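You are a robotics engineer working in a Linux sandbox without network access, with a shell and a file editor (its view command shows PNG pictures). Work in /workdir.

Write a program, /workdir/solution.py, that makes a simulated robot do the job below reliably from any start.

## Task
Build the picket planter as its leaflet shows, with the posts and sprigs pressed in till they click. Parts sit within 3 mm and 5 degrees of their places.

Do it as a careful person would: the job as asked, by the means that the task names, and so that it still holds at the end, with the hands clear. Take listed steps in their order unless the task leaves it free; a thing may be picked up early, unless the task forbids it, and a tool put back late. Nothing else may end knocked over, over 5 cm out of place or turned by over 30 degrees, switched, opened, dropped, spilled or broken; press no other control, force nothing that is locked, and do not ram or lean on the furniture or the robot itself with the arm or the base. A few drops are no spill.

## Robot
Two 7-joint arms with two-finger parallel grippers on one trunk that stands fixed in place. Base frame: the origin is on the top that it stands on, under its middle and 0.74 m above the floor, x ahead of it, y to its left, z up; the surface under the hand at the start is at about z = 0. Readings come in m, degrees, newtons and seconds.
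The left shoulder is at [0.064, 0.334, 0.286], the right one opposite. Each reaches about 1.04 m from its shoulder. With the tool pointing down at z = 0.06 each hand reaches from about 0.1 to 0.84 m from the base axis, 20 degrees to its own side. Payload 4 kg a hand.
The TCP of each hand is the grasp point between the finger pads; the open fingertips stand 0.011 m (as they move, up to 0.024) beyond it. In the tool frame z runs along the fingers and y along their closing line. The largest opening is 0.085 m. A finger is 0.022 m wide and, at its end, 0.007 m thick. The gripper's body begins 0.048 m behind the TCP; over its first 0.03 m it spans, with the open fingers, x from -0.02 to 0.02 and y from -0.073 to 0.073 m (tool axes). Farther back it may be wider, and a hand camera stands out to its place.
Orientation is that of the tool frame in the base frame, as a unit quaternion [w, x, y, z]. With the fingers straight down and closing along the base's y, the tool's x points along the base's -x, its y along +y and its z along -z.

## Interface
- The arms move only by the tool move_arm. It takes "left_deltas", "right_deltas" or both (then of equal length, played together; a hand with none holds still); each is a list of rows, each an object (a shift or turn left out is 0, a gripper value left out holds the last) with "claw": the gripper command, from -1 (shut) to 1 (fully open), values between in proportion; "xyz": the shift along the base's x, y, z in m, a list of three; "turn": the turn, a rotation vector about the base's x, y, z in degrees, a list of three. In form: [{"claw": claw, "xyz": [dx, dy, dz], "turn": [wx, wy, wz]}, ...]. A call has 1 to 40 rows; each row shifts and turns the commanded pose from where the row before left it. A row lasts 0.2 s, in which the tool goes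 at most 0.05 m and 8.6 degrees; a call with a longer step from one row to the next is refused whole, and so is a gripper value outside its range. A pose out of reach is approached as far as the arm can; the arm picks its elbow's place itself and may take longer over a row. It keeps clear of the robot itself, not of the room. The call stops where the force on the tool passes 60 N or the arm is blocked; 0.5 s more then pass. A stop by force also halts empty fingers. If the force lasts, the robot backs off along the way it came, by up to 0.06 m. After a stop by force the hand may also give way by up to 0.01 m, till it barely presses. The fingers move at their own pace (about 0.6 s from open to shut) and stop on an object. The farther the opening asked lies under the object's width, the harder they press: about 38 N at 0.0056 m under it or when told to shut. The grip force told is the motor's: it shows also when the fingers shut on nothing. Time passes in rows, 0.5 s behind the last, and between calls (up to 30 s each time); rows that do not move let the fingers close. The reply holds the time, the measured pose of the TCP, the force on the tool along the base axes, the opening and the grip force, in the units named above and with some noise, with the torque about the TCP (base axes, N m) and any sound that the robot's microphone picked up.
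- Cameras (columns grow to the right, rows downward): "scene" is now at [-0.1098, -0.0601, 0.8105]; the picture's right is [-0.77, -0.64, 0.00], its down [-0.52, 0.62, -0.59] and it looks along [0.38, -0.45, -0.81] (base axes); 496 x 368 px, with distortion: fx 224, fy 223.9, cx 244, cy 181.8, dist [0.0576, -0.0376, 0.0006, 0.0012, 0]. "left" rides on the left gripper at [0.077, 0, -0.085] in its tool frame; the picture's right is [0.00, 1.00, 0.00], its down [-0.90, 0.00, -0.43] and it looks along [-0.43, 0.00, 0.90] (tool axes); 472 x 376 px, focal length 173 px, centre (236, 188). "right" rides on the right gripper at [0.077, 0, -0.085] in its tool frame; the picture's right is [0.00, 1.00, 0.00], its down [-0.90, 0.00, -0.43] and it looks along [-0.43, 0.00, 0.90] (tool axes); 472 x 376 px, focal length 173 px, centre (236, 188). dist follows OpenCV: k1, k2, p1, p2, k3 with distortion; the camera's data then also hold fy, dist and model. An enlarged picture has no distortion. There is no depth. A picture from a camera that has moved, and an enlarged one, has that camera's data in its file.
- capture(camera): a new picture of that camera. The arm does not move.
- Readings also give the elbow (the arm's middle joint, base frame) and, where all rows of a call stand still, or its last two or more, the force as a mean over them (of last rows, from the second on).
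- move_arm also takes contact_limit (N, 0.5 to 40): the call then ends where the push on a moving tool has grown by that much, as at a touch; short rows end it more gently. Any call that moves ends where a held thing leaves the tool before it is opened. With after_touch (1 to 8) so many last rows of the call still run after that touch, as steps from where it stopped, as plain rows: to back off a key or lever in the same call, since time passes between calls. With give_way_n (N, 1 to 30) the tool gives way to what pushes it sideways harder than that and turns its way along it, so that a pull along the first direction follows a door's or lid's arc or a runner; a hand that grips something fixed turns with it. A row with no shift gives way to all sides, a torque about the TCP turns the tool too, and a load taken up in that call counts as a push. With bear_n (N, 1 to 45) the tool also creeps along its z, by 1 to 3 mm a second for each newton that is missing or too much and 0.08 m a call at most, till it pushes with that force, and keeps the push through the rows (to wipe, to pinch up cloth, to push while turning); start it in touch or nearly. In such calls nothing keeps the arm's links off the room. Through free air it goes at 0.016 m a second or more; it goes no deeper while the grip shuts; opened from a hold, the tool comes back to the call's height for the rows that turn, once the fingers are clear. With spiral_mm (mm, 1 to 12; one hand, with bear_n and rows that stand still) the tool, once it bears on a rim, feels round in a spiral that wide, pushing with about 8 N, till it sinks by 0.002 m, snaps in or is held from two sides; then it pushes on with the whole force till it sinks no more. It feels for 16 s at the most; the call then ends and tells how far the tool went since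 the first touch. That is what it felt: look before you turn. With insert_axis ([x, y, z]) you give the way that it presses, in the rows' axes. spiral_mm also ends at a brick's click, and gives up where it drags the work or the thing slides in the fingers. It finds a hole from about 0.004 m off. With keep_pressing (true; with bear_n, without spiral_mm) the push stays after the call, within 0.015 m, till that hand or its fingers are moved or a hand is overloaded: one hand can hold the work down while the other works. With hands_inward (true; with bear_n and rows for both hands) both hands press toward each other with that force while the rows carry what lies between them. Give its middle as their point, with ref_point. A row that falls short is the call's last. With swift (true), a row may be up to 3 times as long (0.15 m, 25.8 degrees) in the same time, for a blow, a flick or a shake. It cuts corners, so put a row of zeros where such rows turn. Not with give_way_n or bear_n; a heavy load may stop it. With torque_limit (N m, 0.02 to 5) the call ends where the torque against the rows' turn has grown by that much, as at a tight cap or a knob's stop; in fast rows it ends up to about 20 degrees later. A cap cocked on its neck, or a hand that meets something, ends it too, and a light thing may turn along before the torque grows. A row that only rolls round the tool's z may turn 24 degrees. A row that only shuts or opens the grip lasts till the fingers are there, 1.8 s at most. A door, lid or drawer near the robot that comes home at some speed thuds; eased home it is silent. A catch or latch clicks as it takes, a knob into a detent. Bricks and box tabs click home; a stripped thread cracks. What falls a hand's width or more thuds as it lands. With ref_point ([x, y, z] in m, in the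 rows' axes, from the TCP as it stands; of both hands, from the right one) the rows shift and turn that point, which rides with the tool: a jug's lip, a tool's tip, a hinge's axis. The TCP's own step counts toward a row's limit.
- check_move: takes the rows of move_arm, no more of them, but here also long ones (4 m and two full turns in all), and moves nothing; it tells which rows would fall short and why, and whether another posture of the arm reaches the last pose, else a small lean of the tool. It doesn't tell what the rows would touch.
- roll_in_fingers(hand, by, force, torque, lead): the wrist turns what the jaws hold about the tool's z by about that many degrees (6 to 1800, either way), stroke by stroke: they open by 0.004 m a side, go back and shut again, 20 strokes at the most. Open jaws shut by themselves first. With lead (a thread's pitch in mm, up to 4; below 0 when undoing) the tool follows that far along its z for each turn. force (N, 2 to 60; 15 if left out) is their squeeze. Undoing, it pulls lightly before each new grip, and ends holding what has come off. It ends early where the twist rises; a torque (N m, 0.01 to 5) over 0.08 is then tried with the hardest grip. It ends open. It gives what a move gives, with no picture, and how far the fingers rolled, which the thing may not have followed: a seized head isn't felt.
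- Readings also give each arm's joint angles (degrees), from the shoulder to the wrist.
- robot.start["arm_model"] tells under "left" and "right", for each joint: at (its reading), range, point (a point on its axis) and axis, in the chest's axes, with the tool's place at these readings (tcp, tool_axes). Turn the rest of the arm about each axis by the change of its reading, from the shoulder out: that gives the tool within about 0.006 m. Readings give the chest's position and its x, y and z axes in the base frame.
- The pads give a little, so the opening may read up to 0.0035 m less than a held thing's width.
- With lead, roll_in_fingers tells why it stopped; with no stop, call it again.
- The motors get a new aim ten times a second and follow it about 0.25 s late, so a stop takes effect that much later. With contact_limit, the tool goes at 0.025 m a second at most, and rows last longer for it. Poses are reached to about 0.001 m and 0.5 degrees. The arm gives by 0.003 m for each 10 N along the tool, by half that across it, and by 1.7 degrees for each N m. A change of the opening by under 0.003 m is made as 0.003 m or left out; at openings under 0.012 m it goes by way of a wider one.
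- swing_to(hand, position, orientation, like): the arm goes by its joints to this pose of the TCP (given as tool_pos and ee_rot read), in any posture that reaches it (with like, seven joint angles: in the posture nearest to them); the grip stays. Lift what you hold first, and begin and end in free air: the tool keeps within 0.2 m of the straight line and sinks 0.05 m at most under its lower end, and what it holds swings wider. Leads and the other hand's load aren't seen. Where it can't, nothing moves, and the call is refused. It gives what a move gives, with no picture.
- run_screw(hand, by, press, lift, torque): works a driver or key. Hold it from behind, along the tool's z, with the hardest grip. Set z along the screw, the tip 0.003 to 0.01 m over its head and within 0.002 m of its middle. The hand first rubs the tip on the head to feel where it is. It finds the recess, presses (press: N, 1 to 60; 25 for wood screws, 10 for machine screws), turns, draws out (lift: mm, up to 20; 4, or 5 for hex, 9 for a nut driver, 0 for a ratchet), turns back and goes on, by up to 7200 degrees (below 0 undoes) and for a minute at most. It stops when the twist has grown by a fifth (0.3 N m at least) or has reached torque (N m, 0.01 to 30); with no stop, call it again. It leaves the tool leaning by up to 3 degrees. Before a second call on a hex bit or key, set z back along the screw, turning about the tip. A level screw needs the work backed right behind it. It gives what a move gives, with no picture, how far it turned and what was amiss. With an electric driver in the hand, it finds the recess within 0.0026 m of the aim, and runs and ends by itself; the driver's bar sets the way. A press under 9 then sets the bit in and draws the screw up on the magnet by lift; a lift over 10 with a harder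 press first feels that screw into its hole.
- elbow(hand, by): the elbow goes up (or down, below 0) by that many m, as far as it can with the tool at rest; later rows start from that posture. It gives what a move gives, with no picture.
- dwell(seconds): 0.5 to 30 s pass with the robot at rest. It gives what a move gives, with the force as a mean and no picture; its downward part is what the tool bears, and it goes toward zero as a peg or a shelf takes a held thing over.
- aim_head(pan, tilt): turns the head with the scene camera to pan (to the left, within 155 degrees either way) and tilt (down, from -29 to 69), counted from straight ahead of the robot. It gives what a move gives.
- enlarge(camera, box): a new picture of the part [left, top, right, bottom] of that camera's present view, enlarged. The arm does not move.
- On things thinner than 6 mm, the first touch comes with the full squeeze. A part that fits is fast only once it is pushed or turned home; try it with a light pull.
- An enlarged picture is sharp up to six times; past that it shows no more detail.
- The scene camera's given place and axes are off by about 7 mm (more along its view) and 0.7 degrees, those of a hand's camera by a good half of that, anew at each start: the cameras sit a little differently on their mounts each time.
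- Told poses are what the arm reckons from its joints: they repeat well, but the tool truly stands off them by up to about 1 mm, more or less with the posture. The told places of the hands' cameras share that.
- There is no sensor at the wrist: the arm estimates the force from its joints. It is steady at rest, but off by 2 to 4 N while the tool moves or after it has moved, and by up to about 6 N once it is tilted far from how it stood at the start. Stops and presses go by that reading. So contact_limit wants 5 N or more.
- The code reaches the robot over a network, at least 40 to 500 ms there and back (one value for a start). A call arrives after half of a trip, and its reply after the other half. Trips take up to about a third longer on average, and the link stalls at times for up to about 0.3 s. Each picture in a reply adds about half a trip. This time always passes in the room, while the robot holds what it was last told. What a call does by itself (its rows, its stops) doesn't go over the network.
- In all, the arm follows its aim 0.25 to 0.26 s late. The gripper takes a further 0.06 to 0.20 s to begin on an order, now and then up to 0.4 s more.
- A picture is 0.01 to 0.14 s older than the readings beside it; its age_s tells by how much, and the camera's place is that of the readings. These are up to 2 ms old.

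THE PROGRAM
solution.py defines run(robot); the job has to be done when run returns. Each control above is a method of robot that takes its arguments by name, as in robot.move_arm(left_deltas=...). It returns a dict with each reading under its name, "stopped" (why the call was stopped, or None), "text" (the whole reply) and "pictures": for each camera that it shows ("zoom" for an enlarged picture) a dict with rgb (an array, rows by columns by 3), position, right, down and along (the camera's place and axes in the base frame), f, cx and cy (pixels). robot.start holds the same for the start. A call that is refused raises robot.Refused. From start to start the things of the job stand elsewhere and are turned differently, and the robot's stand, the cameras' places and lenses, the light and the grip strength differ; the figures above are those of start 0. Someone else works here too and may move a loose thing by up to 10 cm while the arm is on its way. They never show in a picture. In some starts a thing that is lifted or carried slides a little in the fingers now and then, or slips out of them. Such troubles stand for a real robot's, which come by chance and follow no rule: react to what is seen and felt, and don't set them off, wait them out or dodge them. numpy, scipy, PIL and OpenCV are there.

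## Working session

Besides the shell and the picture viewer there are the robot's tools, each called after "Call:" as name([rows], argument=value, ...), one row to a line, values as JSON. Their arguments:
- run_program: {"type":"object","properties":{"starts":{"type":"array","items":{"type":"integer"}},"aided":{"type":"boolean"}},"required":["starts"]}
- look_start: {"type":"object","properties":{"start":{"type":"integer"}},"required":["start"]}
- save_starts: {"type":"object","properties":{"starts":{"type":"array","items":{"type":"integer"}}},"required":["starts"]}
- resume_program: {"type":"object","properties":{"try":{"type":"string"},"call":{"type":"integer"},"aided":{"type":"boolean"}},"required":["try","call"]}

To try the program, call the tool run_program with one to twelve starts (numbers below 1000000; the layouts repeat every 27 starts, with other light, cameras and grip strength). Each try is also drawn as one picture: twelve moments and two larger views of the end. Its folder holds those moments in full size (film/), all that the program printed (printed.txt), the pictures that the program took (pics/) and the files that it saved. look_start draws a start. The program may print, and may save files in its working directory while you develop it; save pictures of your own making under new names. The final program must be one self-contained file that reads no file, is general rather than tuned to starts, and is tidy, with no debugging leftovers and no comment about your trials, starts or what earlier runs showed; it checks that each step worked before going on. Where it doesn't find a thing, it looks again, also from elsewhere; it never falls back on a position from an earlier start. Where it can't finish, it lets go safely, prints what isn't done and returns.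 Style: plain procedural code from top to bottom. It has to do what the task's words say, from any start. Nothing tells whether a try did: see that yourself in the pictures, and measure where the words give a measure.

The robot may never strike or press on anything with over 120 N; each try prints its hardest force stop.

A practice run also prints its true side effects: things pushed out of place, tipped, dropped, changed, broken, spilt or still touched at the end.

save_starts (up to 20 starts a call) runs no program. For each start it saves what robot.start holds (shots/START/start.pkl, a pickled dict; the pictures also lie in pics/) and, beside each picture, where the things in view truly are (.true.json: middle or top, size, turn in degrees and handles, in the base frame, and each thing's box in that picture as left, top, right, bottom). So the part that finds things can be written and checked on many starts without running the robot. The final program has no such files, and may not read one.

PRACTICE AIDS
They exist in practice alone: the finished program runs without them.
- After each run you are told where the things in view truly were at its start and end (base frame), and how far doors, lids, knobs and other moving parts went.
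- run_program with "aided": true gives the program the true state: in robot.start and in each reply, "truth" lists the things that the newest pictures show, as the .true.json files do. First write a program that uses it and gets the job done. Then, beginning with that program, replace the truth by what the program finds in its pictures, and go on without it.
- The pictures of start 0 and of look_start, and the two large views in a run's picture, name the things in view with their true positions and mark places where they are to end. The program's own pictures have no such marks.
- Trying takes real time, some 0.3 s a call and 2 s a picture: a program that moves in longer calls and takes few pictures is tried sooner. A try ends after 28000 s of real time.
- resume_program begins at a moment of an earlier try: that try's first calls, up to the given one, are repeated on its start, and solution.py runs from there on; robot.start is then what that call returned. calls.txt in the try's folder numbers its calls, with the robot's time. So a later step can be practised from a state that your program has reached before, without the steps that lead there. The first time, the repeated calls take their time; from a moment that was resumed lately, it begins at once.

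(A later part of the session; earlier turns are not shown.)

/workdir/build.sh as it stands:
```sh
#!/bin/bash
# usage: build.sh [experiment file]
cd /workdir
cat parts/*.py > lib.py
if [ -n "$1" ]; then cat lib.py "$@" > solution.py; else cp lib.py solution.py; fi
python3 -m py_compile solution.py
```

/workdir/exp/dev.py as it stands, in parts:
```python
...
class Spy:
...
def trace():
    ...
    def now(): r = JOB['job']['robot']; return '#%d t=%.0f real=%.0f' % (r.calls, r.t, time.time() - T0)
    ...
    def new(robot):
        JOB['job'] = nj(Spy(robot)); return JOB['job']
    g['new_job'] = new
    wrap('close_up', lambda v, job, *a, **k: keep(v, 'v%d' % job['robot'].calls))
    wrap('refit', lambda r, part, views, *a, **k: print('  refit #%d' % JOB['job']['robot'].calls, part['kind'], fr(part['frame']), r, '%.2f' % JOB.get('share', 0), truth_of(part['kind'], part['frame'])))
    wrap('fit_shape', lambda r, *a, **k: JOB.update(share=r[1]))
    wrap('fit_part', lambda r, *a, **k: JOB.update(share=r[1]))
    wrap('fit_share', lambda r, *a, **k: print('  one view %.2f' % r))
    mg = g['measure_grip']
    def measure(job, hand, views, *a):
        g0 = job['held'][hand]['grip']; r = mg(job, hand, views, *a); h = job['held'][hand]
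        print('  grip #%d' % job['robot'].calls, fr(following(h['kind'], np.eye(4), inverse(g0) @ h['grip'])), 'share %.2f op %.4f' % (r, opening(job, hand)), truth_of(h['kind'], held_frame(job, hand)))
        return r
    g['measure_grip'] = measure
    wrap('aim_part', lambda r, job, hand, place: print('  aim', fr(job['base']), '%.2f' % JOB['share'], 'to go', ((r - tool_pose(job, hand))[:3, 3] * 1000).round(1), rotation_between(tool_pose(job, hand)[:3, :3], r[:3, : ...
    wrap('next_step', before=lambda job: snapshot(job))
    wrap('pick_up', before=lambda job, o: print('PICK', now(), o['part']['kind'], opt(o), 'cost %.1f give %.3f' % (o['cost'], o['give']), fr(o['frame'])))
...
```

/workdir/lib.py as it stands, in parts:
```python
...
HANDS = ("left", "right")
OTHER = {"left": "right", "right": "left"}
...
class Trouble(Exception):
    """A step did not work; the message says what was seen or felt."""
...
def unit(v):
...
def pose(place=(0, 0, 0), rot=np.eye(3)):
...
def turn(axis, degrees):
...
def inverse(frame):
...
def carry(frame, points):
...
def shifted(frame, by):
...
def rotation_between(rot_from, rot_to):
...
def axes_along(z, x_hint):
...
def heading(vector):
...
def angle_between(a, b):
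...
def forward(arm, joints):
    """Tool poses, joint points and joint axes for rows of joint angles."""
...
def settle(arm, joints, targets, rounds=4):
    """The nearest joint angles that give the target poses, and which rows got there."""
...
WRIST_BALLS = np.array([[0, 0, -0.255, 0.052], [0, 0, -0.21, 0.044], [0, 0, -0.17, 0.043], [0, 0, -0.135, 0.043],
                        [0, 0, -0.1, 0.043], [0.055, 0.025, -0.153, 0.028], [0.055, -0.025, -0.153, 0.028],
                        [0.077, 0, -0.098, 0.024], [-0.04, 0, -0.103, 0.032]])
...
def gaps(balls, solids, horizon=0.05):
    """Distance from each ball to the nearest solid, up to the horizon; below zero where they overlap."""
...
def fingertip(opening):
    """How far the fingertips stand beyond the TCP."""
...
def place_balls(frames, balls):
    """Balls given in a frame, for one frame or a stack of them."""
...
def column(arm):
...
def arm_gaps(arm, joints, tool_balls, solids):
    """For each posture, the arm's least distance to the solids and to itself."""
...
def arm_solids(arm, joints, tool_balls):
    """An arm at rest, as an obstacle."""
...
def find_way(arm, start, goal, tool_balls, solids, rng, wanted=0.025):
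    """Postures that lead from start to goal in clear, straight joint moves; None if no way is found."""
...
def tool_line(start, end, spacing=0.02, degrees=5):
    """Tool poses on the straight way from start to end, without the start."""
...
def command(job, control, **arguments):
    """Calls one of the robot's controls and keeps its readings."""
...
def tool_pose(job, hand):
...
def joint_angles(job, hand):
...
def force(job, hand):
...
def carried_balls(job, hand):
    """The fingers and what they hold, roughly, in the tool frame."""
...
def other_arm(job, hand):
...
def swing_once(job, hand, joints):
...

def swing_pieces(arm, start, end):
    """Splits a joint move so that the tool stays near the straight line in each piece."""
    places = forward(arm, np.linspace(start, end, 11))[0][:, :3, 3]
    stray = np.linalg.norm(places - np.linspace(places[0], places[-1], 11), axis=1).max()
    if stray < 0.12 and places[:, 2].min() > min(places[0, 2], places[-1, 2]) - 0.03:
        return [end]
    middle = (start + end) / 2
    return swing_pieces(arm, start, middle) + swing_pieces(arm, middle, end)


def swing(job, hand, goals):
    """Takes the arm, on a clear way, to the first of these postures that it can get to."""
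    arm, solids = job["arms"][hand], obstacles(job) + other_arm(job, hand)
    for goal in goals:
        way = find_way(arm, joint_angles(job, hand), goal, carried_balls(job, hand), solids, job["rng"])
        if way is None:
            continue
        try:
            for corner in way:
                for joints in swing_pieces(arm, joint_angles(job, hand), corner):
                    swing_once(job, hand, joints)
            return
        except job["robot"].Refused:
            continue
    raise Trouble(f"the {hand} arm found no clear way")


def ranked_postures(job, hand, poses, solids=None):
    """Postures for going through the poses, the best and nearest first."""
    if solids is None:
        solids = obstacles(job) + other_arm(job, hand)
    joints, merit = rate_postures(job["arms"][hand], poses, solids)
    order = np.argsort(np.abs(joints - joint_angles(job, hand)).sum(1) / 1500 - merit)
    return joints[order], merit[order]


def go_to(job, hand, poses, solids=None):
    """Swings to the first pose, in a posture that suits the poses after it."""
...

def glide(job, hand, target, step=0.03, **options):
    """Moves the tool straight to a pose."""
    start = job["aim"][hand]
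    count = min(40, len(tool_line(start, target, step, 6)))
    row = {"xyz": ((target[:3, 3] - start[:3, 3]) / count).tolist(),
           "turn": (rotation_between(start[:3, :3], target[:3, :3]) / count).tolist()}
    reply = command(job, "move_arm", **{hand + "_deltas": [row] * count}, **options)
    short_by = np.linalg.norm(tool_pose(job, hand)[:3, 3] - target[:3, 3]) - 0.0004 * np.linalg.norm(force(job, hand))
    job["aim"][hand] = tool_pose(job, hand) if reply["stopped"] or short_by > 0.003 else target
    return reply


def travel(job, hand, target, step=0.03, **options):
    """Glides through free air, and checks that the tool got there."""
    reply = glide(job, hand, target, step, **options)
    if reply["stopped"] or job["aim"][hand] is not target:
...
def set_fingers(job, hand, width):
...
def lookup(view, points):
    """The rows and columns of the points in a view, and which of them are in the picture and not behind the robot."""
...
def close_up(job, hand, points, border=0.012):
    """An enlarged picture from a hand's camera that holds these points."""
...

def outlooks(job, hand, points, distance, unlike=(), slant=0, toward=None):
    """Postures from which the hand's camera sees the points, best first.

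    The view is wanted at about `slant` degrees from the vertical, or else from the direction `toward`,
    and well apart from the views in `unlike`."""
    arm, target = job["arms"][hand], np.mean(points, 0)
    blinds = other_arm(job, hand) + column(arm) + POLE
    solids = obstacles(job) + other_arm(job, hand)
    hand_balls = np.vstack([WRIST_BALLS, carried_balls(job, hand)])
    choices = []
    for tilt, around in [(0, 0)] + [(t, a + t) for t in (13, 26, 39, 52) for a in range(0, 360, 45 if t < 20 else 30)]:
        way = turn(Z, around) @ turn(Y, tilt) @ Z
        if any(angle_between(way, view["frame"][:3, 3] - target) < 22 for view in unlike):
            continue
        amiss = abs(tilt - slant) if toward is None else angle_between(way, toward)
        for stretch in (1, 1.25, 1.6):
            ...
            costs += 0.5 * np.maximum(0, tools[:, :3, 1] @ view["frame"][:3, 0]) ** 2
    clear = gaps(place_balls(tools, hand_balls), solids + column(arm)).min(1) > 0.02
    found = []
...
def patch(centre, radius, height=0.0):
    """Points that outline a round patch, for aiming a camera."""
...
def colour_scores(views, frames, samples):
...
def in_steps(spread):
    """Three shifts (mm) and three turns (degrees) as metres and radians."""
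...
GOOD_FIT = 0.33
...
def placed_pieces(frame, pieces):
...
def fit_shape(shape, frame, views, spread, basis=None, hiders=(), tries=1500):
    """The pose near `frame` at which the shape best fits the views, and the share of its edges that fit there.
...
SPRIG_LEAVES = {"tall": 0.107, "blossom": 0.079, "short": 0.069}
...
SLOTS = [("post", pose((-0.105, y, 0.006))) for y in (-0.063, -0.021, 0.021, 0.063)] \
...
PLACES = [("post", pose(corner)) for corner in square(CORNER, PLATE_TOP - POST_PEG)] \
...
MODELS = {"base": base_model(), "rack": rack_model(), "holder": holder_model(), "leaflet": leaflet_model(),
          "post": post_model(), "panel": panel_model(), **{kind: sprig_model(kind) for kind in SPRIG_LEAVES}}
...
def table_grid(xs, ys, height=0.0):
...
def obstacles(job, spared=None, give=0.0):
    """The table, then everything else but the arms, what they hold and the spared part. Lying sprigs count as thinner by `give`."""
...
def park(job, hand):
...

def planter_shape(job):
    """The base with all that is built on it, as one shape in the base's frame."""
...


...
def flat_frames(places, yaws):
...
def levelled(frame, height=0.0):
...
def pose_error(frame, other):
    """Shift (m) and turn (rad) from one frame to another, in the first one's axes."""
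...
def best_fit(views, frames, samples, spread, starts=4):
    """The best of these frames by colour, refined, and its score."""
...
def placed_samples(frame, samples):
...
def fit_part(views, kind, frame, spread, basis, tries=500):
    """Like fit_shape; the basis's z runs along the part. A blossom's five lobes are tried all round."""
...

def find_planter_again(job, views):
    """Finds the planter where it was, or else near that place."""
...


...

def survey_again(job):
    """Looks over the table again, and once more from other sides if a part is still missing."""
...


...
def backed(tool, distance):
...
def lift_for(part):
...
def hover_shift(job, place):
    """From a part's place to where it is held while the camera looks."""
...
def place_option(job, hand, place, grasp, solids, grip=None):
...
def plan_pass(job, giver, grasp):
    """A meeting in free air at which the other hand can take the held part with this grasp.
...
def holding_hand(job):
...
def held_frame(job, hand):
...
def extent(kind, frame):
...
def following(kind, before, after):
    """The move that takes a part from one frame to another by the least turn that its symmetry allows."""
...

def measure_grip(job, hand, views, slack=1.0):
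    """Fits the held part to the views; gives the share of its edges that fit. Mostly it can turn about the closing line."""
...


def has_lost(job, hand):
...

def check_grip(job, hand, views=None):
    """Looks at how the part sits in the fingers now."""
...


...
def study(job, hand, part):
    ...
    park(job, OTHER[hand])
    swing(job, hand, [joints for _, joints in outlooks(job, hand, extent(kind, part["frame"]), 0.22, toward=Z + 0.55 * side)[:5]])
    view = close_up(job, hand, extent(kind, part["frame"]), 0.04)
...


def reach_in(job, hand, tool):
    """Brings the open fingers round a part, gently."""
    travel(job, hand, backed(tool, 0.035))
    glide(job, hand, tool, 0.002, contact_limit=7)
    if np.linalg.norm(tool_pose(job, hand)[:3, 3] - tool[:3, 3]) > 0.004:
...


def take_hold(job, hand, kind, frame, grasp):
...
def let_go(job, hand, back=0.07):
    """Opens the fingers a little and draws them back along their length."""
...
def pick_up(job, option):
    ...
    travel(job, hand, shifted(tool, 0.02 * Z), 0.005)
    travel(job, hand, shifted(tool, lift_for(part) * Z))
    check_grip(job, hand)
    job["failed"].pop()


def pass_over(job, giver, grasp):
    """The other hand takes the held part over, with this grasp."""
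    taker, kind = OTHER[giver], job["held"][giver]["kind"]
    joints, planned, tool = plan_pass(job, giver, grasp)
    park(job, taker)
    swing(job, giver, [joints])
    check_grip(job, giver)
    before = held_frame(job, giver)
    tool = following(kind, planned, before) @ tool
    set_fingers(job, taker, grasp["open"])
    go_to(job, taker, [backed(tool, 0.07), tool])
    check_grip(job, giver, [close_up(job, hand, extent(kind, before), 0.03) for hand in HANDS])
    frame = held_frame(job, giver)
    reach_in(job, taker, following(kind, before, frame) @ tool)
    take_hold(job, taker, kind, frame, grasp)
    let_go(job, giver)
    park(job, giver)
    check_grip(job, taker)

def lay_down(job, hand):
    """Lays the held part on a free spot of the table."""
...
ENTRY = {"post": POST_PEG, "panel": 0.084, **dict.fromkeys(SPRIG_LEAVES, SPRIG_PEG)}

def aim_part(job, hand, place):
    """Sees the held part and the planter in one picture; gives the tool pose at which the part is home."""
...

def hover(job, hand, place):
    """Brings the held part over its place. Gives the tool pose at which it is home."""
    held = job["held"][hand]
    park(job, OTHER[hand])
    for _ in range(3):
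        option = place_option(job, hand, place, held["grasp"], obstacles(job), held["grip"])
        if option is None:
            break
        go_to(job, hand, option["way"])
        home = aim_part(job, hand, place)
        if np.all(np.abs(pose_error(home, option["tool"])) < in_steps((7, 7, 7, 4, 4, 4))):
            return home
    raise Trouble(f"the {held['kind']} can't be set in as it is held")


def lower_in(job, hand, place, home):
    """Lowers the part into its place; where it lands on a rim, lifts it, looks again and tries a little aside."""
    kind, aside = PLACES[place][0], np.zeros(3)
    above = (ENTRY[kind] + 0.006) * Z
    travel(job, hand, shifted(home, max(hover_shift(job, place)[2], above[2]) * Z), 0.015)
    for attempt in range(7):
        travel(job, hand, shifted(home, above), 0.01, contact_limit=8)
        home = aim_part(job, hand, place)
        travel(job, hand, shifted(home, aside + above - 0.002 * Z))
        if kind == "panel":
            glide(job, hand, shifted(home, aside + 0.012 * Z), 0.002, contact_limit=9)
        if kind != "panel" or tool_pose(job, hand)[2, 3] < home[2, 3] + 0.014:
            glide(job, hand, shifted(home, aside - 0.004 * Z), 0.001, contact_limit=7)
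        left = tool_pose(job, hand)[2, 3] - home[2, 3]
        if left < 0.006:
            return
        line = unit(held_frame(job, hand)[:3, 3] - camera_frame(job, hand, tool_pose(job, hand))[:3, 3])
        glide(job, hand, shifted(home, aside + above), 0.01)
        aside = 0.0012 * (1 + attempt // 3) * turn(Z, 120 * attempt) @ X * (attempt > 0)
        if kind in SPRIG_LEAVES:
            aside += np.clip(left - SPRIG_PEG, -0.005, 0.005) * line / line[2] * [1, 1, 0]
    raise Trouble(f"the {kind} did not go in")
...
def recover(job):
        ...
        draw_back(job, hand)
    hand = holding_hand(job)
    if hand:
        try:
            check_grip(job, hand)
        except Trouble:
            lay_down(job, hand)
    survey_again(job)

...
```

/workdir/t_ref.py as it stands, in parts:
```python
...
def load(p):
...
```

```bash
cd /workdir && cat > ed.py <<'EOF'
import glob
def find(name):
    for p in sorted(glob.glob('/workdir/parts/*.py')):
        s = open(p).read(); a = s.find('\ndef %s(' % name)
        if a >= 0:
            b = s.find('\n\n\n', a + 1); b = len(s.rstrip('\n')) if b < 0 else b
            return p, s, a + 1, b
    raise KeyError(name)
def put(name, text):
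    p, s, a, b = find(name); open(p, 'w').write(s[:a] + text.strip('\n') + s[b:])
def drop(name):
    p, s, a, b = find(name); open(p, 'w').write(s[:a] + s[b + 3:])
def after(name, text):
    p, s, a, b = find(name); open(p, 'w').write(s[:b] + '\n\n\n' + text.strip('\n') + s[b:])
def sub(old, new):
    hits = [p for p in sorted(glob.glob('/workdir/parts/*.py')) if old in open(p).read()]
    assert len(hits) == 1 and open(hits[0]).read().count(old) == 1, (old, hits)
    s = open(hits[0]).read(); open(hits[0], 'w').write(s.replace(old, new))
EOF
python3 - <<'EOF'
from ed import *
put('swing_pieces', '''
def keeps_near_line(arm, start, end):
    places = forward(arm, np.linspace(start, end, 11))[0][:, :3, 3]
    stray = np.linalg.norm(places - np.linspace(places[0], places[-1], 11), axis=1).max()
    return stray < 0.12 and places[:, 2].min() > min(places[0, 2], places[-1, 2]) - 0.03


def swing_straight(job, hand, goal, splits=4):
    """A straight joint move, in as many pieces as the robot needs to accept it."""
    arm, start = job["arms"][hand], joint_angles(job, hand)
    if splits == 0 or keeps_near_line(arm, start, goal):
        try:
            swing_once(job, hand, goal)
            return
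        except job["robot"].Refused:
            if splits == 0 or np.abs(goal - start).max() < 10:
                raise
    swing_straight(job, hand, (start + goal) / 2, splits - 1)
    swing_straight(job, hand, goal, splits - 1)
''')
put('swing', '''
def swing(job, hand, goals):
    """Takes the arm, on a clear way, to the first of these postures that it can get to."""
    arm, solids = job["arms"][hand], obstacles(job) + other_arm(job, hand)
    for detour in (0, 15, 30, 45):
        for goal in goals:
            start, balls = joint_angles(job, hand), carried_balls(job, hand)
            stops = [start, goal]
            if detour:
                stops.insert(1, roomy_posture(arm, (start + goal) / 2, detour, balls, solids, job["rng"]))
            ways = [find_way(arm, a, b, balls, solids, job["rng"]) for a, b in zip(stops, stops[1:])]
            if any(way is None for way in ways):
                continue
            try:
                for corner in itertools.chain(*ways):
                    swing_straight(job, hand, corner)
                return
            except job["robot"].Refused:
                continue
    raise Trouble(f"the {hand} arm found no clear way")
''')
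after('shorten', '''
def roomy_posture(arm, near, spread, tool_balls, solids, rng):
    """A posture with much room round it, about `spread` degrees from the given one."""
    joints = np.clip(near + rng.normal(0, spread, (40, 7)), arm["low"] + 12, arm["high"] - 12)
    return joints[arm_gaps(arm, joints, tool_balls, solids).argmax()]
''')
put('glide', '''
def glide(job, hand, target, step=0.03, **options):
    """Moves the tool straight to a pose. job["aim"] follows the pose that the arm is told to hold."""
    start = job["aim"][hand]
    shift, spin = target[:3, 3] - start[:3, 3], rotation_between(start[:3, :3], target[:3, :3])
    count = min(40, len(tool_line(start, target, step, 6)))
    reply = command(job, "move_arm", **{hand + "_deltas": [{"xyz": (shift / count).tolist(), "turn": (spin / count).tolist()}] * count}, **options)
    tool = tool_pose(job, hand)
    if reply["stopped"]:
        share = np.clip((tool[:3, 3] - start[:3, 3]) @ shift / max(shift @ shift, 1e-9), 0, 1)
        target = pose(start[:3, 3] + share * shift, turn(spin, share) @ start[:3, :3])
    short_by = np.linalg.norm(tool[:3, 3] - target[:3, 3]) - 0.0004 * np.linalg.norm(force(job, hand))
    job["aim"][hand] = tool if short_by > 0.004 else target
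    return reply
''')
after('travel', '''
def creep(job, hand, target):
    """A short move, reckoned from where the tool is measured to be; it makes up for the joints' friction."""
    job["aim"][hand] = tool_pose(job, hand)
    travel(job, hand, target)
''')
sub('''def outlooks(job, hand, points, distance, unlike=(), slant=0, toward=None):''', '''def outlooks(job, hand, points, distance, unlike=(), slant=0, toward=(), avoid=()):''')
sub('''or else from the direction `toward`,
    and well apart from the views in `unlike`."""''', '''or else from one of the directions `toward`,
    well apart from the views in `unlike`, and with the arm clear of the further solids in `avoid`."""''')
sub('''    solids = obstacles(job) + other_arm(job, hand)
    hand_balls = np.vstack([WRIST_BALLS, carried_balls(job, hand)])''', '''    solids = obstacles(job) + other_arm(job, hand) + list(avoid)
    own_balls = np.vstack([WRIST_BALLS, carried_balls(job, hand)])''')
sub("gaps(place_balls(tools, hand_balls), solids + column(arm))", "gaps(place_balls(tools, own_balls), solids + column(arm))")
sub("for t in (13, 26, 39, 52)", "for t in (13, 26, 39, 52, 65)")
sub("amiss = abs(tilt - slant) if toward is None else angle_between(way, toward)", "amiss = min((angle_between(way, wish) for wish in toward), default=abs(tilt - slant))\n        if amiss > 50:\n            continue")
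sub("toward=Z + 0.55 * side)", "toward=[Z + 0.55 * side])")

put('planter_shape', '''
def joined_shape(name, parts):
    """A thing with the parts that stand in it (kinds and frames in its own frame) as one shape."""
    pieces, edges = list(MODELS[name]["shape"]["pieces"]), [MODELS[name]["shape"]["edges"]]
    for kind, frame in parts:
        shape = MODELS[kind]["shape"]
        pieces += placed_pieces(frame, shape["pieces"])
        if kind not in SPRIG_LEAVES:
            edges.append(np.hstack([carry(frame, shape["edges"][:, :3]), shape["edges"][:, 3:] @ frame[:3, :3].T]))
    return {"pieces": pieces, "edges": np.vstack(edges), "turned": []}


def planter_shape(job):
    return joined_shape("base", [PLACES[place] for place in job["built"]])
''')
put('measure_grip', '''
def fit_held(job, hand, views, slack):
    """Fits the held part to the views. Mostly it can slide, and turn about the closing line."""
    held, tool, frame = job["held"][hand], tool_pose(job, hand), held_frame(job, hand)
    pinch = carry(inverse(frame), carry(tool, (fingertip(held["grasp"]["width"]) - 0.01) * Z))
    basis = pose(carry(frame, pinch * [held["kind"] == "panel", 0, 1]), axes_along(frame[:3, 2], np.cross(tool[:3, 1], frame[:3, 2])))
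    return fit_part(views, held["kind"], frame, slack * np.array([4, 3, 4, 3, 5, 3]), basis, int(600 * slack ** 2))
''')
put('check_grip', '''
def check_hold(job, hand):
    if has_lost(job, hand):
        raise Trouble(f"the {job['held'][hand]['kind']} has slipped out")


def measure_grip(job, hand, views):
    """Works out from the views how the part sits in the fingers now."""
    check_hold(job, hand)
    frame, share = fit_held(job, hand, views, 1)
    if share < 0.6:
        far_frame, far_share = fit_held(job, hand, views, 3.5)
        if far_share > share + 0.1:
            frame, share = far_frame, far_share
    if share < GOOD_FIT:
        raise Trouble(f"the {job['held'][hand]['kind']} is not as it was in the fingers")
    job["held"][hand]["grip"] = inverse(tool_pose(job, hand)) @ frame
    return share


def watch(job, hand, points, avoid=()):
    """Brings the other hand's camera to where it sees these points from the side that this hand's own camera can't judge."""
    side = unit(tool_pose(job, hand)[:3, 1] * [1, 1, 0])
    choices = outlooks(job, OTHER[hand], points, 0.27, toward=[0.7 * Z + side, 0.7 * Z - side], avoid=avoid)
    swing(job, OTHER[hand], [joints for _, joints in choices[:5]])
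''')
sub('''    travel(job, hand, shifted(tool, lift_for(part) * Z))
    check_grip(job, hand)
''', '''    travel(job, hand, shifted(tool, lift_for(part) * Z))
    check_hold(job, hand)
''')
put('pass_over', '''
def pass_over(job, giver, grasp):
    """The other hand takes the held part over, with this grasp."""
    taker, kind = OTHER[giver], job["held"][giver]["kind"]
    joints, planned, tool = plan_pass(job, giver, grasp)
    park(job, taker)
    swing(job, giver, [joints])
    before = held_frame(job, giver)
    tool = following(kind, planned, before) @ tool
    set_fingers(job, taker, grasp["open"])
    go_to(job, taker, [backed(tool, 0.08), tool])
    measure_grip(job, giver, [close_up(job, hand, extent(kind, before), 0.03) for hand in HANDS])
    frame = held_frame(job, giver)
    reach_in(job, taker, following(kind, before, frame) @ tool)
    take_hold(job, taker, kind, frame, grasp)
    let_go(job, giver)
    check_hold(job, taker)
''')
sub("glide(job, hand, tool, 0.002, contact_limit=7)", "glide(job, hand, tool, 0.003, contact_limit=7)")
put('aim_part', '''
def aim_points(job, hand, place):
    hole = carry(job["base"], PLACES[place][1][:3, 3] * [0.6, 0.6, 0] + 0.04 * Z)
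    return np.vstack([extent(PLACES[place][0], held_frame(job, hand)), patch(hole, 0.07)])


def aim_part(job, hand, place):
    """Sees the held part together with the planter, with both hands' cameras; gives the tool pose at which the part is home."""
    kind, frame = PLACES[place]
    own, side = (close_up(job, camera, aim_points(job, hand, place)) for camera in (hand, OTHER[hand]))
    planter, hiders = planter_shape(job), placed_pieces(held_frame(job, hand), MODELS[kind]["shape"]["pieces"])
    base, share = fit_shape(planter, job["base"], [own, side], (5, 5, 1, 0.2, 0.2, 2), hiders=hiders, tries=500)
    if share < GOOD_FIT:
        raise Trouble("the planter is not where it was")
    job["base"] = base = levelled(base)
    for view in (own, side):
        seen, _ = fit_shape(planter, base, [view], (2, 2, 2, 0.15, 0.15, 0.3), base @ pose(frame[:3, 3] + 0.04 * Z), hiders, 100)
        view.update(frame=base @ inverse(seen) @ view["frame"], hiders=placed_pieces(base, planter["pieces"]))
        if view is own:
            offset = seen @ inverse(base)
    measure_grip(job, hand, [own, side])
    return following(kind, held_frame(job, hand), base @ frame) @ tool_pose(job, hand)
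'''.replace('''        if view is own:
            offset = seen @ inverse(base)
''', ''))
put('hover', '''
def hover(job, hand, place):
    """Brings the held part over its place, with the other hand looking on. Gives the tool pose at which it is home."""
    held = job["held"][hand]
    for _ in range(3):
        option = place_option(job, hand, place, held["grasp"], obstacles(job), held["grip"])
        if option is None:
            break
        park(job, OTHER[hand])
        go_to(job, hand, option["way"])
        lowered = settle(job["arms"][hand], [joint_angles(job, hand)], option["tool"])[0][0]
        watch(job, hand, aim_points(job, hand, place), arm_solids(job["arms"][hand], lowered, carried_balls(job, hand)))
        home = aim_part(job, hand, place)
        if np.all(np.abs(pose_error(home, option["tool"])) < in_steps((9, 9, 9, 5, 5, 5))):
            return home
    raise Trouble(f"the {held['kind']} can't be set in as it is held")
''')
put('lower_in', '''
def lower_in(job, hand, place, home):
    """Lowers the part into its place; where it lands on a rim, lifts it, looks again and tries a little aside."""
    kind = PLACES[place][0]
    entry = ENTRY[kind] * Z
    travel(job, hand, shifted(home, max(hover_shift(job, place)[2], ENTRY[kind] + 0.015) * Z), 0.015)
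    for attempt in range(7):
        travel(job, hand, shifted(home, entry + 0.009 * Z), 0.005, contact_limit=8)
        home = aim_part(job, hand, place)
        aside = 0.0013 * (attempt > 1) * turn(Z, 72 * 2 * attempt) @ X
        for height in (0.0055, 0.002):
            creep(job, hand, shifted(home, aside + entry + height * Z))
        if kind == "panel":
            glide(job, hand, shifted(home, aside + 0.008 * Z), 0.003, contact_limit=9)
        if kind != "panel" or tool_pose(job, hand)[2, 3] < home[2, 3] + 0.01:
            glide(job, hand, shifted(home, aside - 0.004 * Z), 0.0015, contact_limit=7)
        if tool_pose(job, hand)[2, 3] < home[2, 3] + 0.005:
            return
        glide(job, hand, shifted(home, aside + entry + 0.013 * Z), 0.01)
    raise Trouble(f"the {kind} did not go in")
''')
sub('''    hand = holding_hand(job)
    if hand:
        try:
            check_grip(job, hand)
        except Trouble:
            lay_down(job, hand)
    survey_again(job)''', '''    survey_again(job)''')

# ---- finding again
put('find_planter_again', '''
def find_again(job, views, name, parts):
    """The frame of a thing with these parts in it, where it was or else near there; None if it isn't seen."""
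    shape, before = joined_shape(name, parts), job[name]
    near = sorted(views, key=lambda view: -lookup(view, patch(before[:3, 3], 0.14))[2].sum())[:4]
    samples = np.vstack([MODELS[name]["samples"]] + [placed_samples(frame, MODELS[kind]["samples"]) * [1, 1, 1, 1, 0.4] for kind, frame in parts])
    steps = table_grid(np.arange(-0.13, 0.131, 0.01), np.arange(-0.13, 0.131, 0.01)).reshape(-1, 3)
    guess, _ = best_fit(views, before @ flat_frames(steps, range(-42, 43, 6)), samples[::2], (8, 8, 0, 0, 0, 5), 3)
    stayed, moved = (fit_shape(shape, start, near, (9, 9, 1, 0, 0, 5)) for start in (before, guess))
    frame, share = moved if moved[1] > stayed[1] + 0.05 else stayed
    return levelled(frame) if share > 0.25 else None


def filled_slots(job, views):
    """The parts that stand in the rack."""
    parts = []
    for kind, slot in SLOTS:
        frame = job["rack"] @ slot
        if colour_scores(views, frame, MODELS[kind]["samples"]) > 0.6:
            parts.append({"kind": kind, "frame": frame, "slot": slot})
    return parts
''')
EOF
sed -i "s/    mg = g\['measure_grip'\]/    mg = g['measure_grip']; wrap('creep', lambda r, job, hand, T: print('   creep', ((tool_pose(job, hand) - T)[:3, 3] * 1000).round(1), rotation_between(T[:3, :3], tool_pose(job, hand)[:3, :3]).round(2)))/" exp/dev.py
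./build.sh; cat > t_rack.py <<'EOF'
from lib import *
import pickle,glob,re,time
np.set_printoptions(precision=2,suppress=True,linewidth=200)
d='runs/022_start13'
N=sorted(int(re.findall(r'v(\d+)\.pkl',p)[0]) for p in glob.glob(d+'/v*.pkl'))
for end,present in ((16,range(8)),(65,range(8)),(264,(4,5)),(480,(4,)),(676,(4,))):
    views=[pickle.load(open(f'{d}/v{n}.pkl','rb')) for n in [n for n in N if n<=end][-6:]]
    job=pickle.load(open(f'{d}/job_{max(end,32)}.pkl','rb')); job['rack']=pickle.load(open(f'{d}/job_32.pkl','rb'))['rack']
    for v in views: v['frame']=v['told']@job['mount_error']['right']
    for shift in (0,0.08):
        t=time.time(); R=find_again(dict(job,rack=shifted(job['rack'],shift*X)),views,'rack',[SLOTS[k] for k in present]); print(end,shift,None if R is None else (R[:3,3]*1000,heading(R[:3,0])),'t %.1f'%(time.time()-t))
        if shift==0: job['rack']=R
    R=job['rack']
    print('   colour',np.array([colour_scores(views,R@s,MODELS[k]['samples']) for k,s in SLOTS]))
    print('   edges ',np.array([fit_shape(MODELS[k]['shape'],R@s,views,(2,2,1,.5,.5,1),tries=30,hiders=placed_pieces(R,joined_shape('rack',[SLOTS[j] for j in present if SLOTS[j][1] is not s])['pieces']))[1] for k,s in SLOTS]))
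    for name in ('base','holder'):
        t=time.time(); B=find_again(dict(job,**{name:shifted(job[name],0.07*Y)}),views,name,[PLACES[p] for p in job['built']] if name=='base' else []); print('  ',name,None if B is None else (B[:3,3]*1000,heading(B[:3,0])),'t %.1f'%(time.time()-t))
EOF
python3 t_rack.py
```

```text
16 0 (array([349.62, 131.44,   0.  ]), np.float64(1.6400220647103663)) t 5.7
16 0.08 (array([349.63, 131.45,   0.  ]), np.float64(1.643808468091771)) t 4.6
   colour [0.91 0.9  0.89 0.79 0.91 0.84 0.84 0.84]
   edges  [0.46 0.48 0.54 0.6  0.58 0.6  0.57 0.59]
   base (array([171.96, -67.2 ,   0.  ]), np.float64(91.4901167812769)) t 0.8
   holder (array([ 314.94, -258.84,    0.  ]), np.float64(0.003580994202879435)) t 0.6
65 0 (array([349.33, 131.28,   0.  ]), np.float64(1.757768455642643)) t 7.6
65 0.08 (array([349.34, 131.28,   0.  ]), np.float64(1.744278103800568)) t 6.5
   colour [0.89 0.86 0.86 0.86 0.93 0.9  0.87 0.85]
   edges  [0.51 0.53 0.54 0.58 0.51 0.56 0.49 0.54]
   base (array([171.71, -67.14,   0.  ]), np.float64(91.47874430839796)) t 0.8
   holder (array([ 315.03, -258.73,    0.  ]), np.float64(0.0836225981822651)) t 0.6
264 0 (array([349.31, 131.57,   0.  ]), np.float64(1.781253080385458)) t 1.9
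264 0.08 (array([349.3 , 131.39,   0.  ]), np.float64(1.696968753045966)) t 1.6
   colour [0.03 0.03 0.04 0.04 0.92 0.9  0.06 0.31]
   edges  [0.05 0.08 0.07 0.03 0.53 0.56 0.19 0.33]
   base (array([173.41, -67.41,   0.  ]), np.float64(92.03435893315981)) t 3.8
   holder (array([ 314.83, -258.83,    0.  ]), np.float64(0.035643580496536306)) t 0.6
480 0 (array([349.36, 131.03,   0.  ]), np.float64(1.863626524860168)) t 1.2
480 0.08 (array([438.45, 134.09,   0.  ]), np.float64(1.4812345328140697)) t 1.0
   colour [0.03 0.03 0.03 0.04 0.93 0.03 0.04 0.12]
   edges  [0.04 0.05 0.06 0.04 0.54 0.16 0.29 0.23]
   base (array([172.76, -68.83,   0.  ]), np.float64(91.55510422326292)) t 4.8
   holder (array([ 315.05, -259.28,    0.  ]), np.float64(0.1866270528616585)) t 0.7
676 0 (array([349.18, 131.65,   0.  ]), np.float64(1.8716927583814473)) t 1.2
676 0.08 (array([349.2 , 131.46,   0.  ]), np.float64(1.7638933546787243)) t 1.0
   colour [0.03 0.03 0.03 0.03 0.92 0.04 0.06 0.2 ]
   edges  [0.05 0.07 0.04 0.02 0.51 0.22 0.18 0.39]
   base (array([172.17, -68.  ,   0.  ]), np.float64(91.5465693154953)) t 6.7
   holder (array([ 314.91, -258.77,    0.  ]), np.float64(-0.0031711787369449623)) t 0.6
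```

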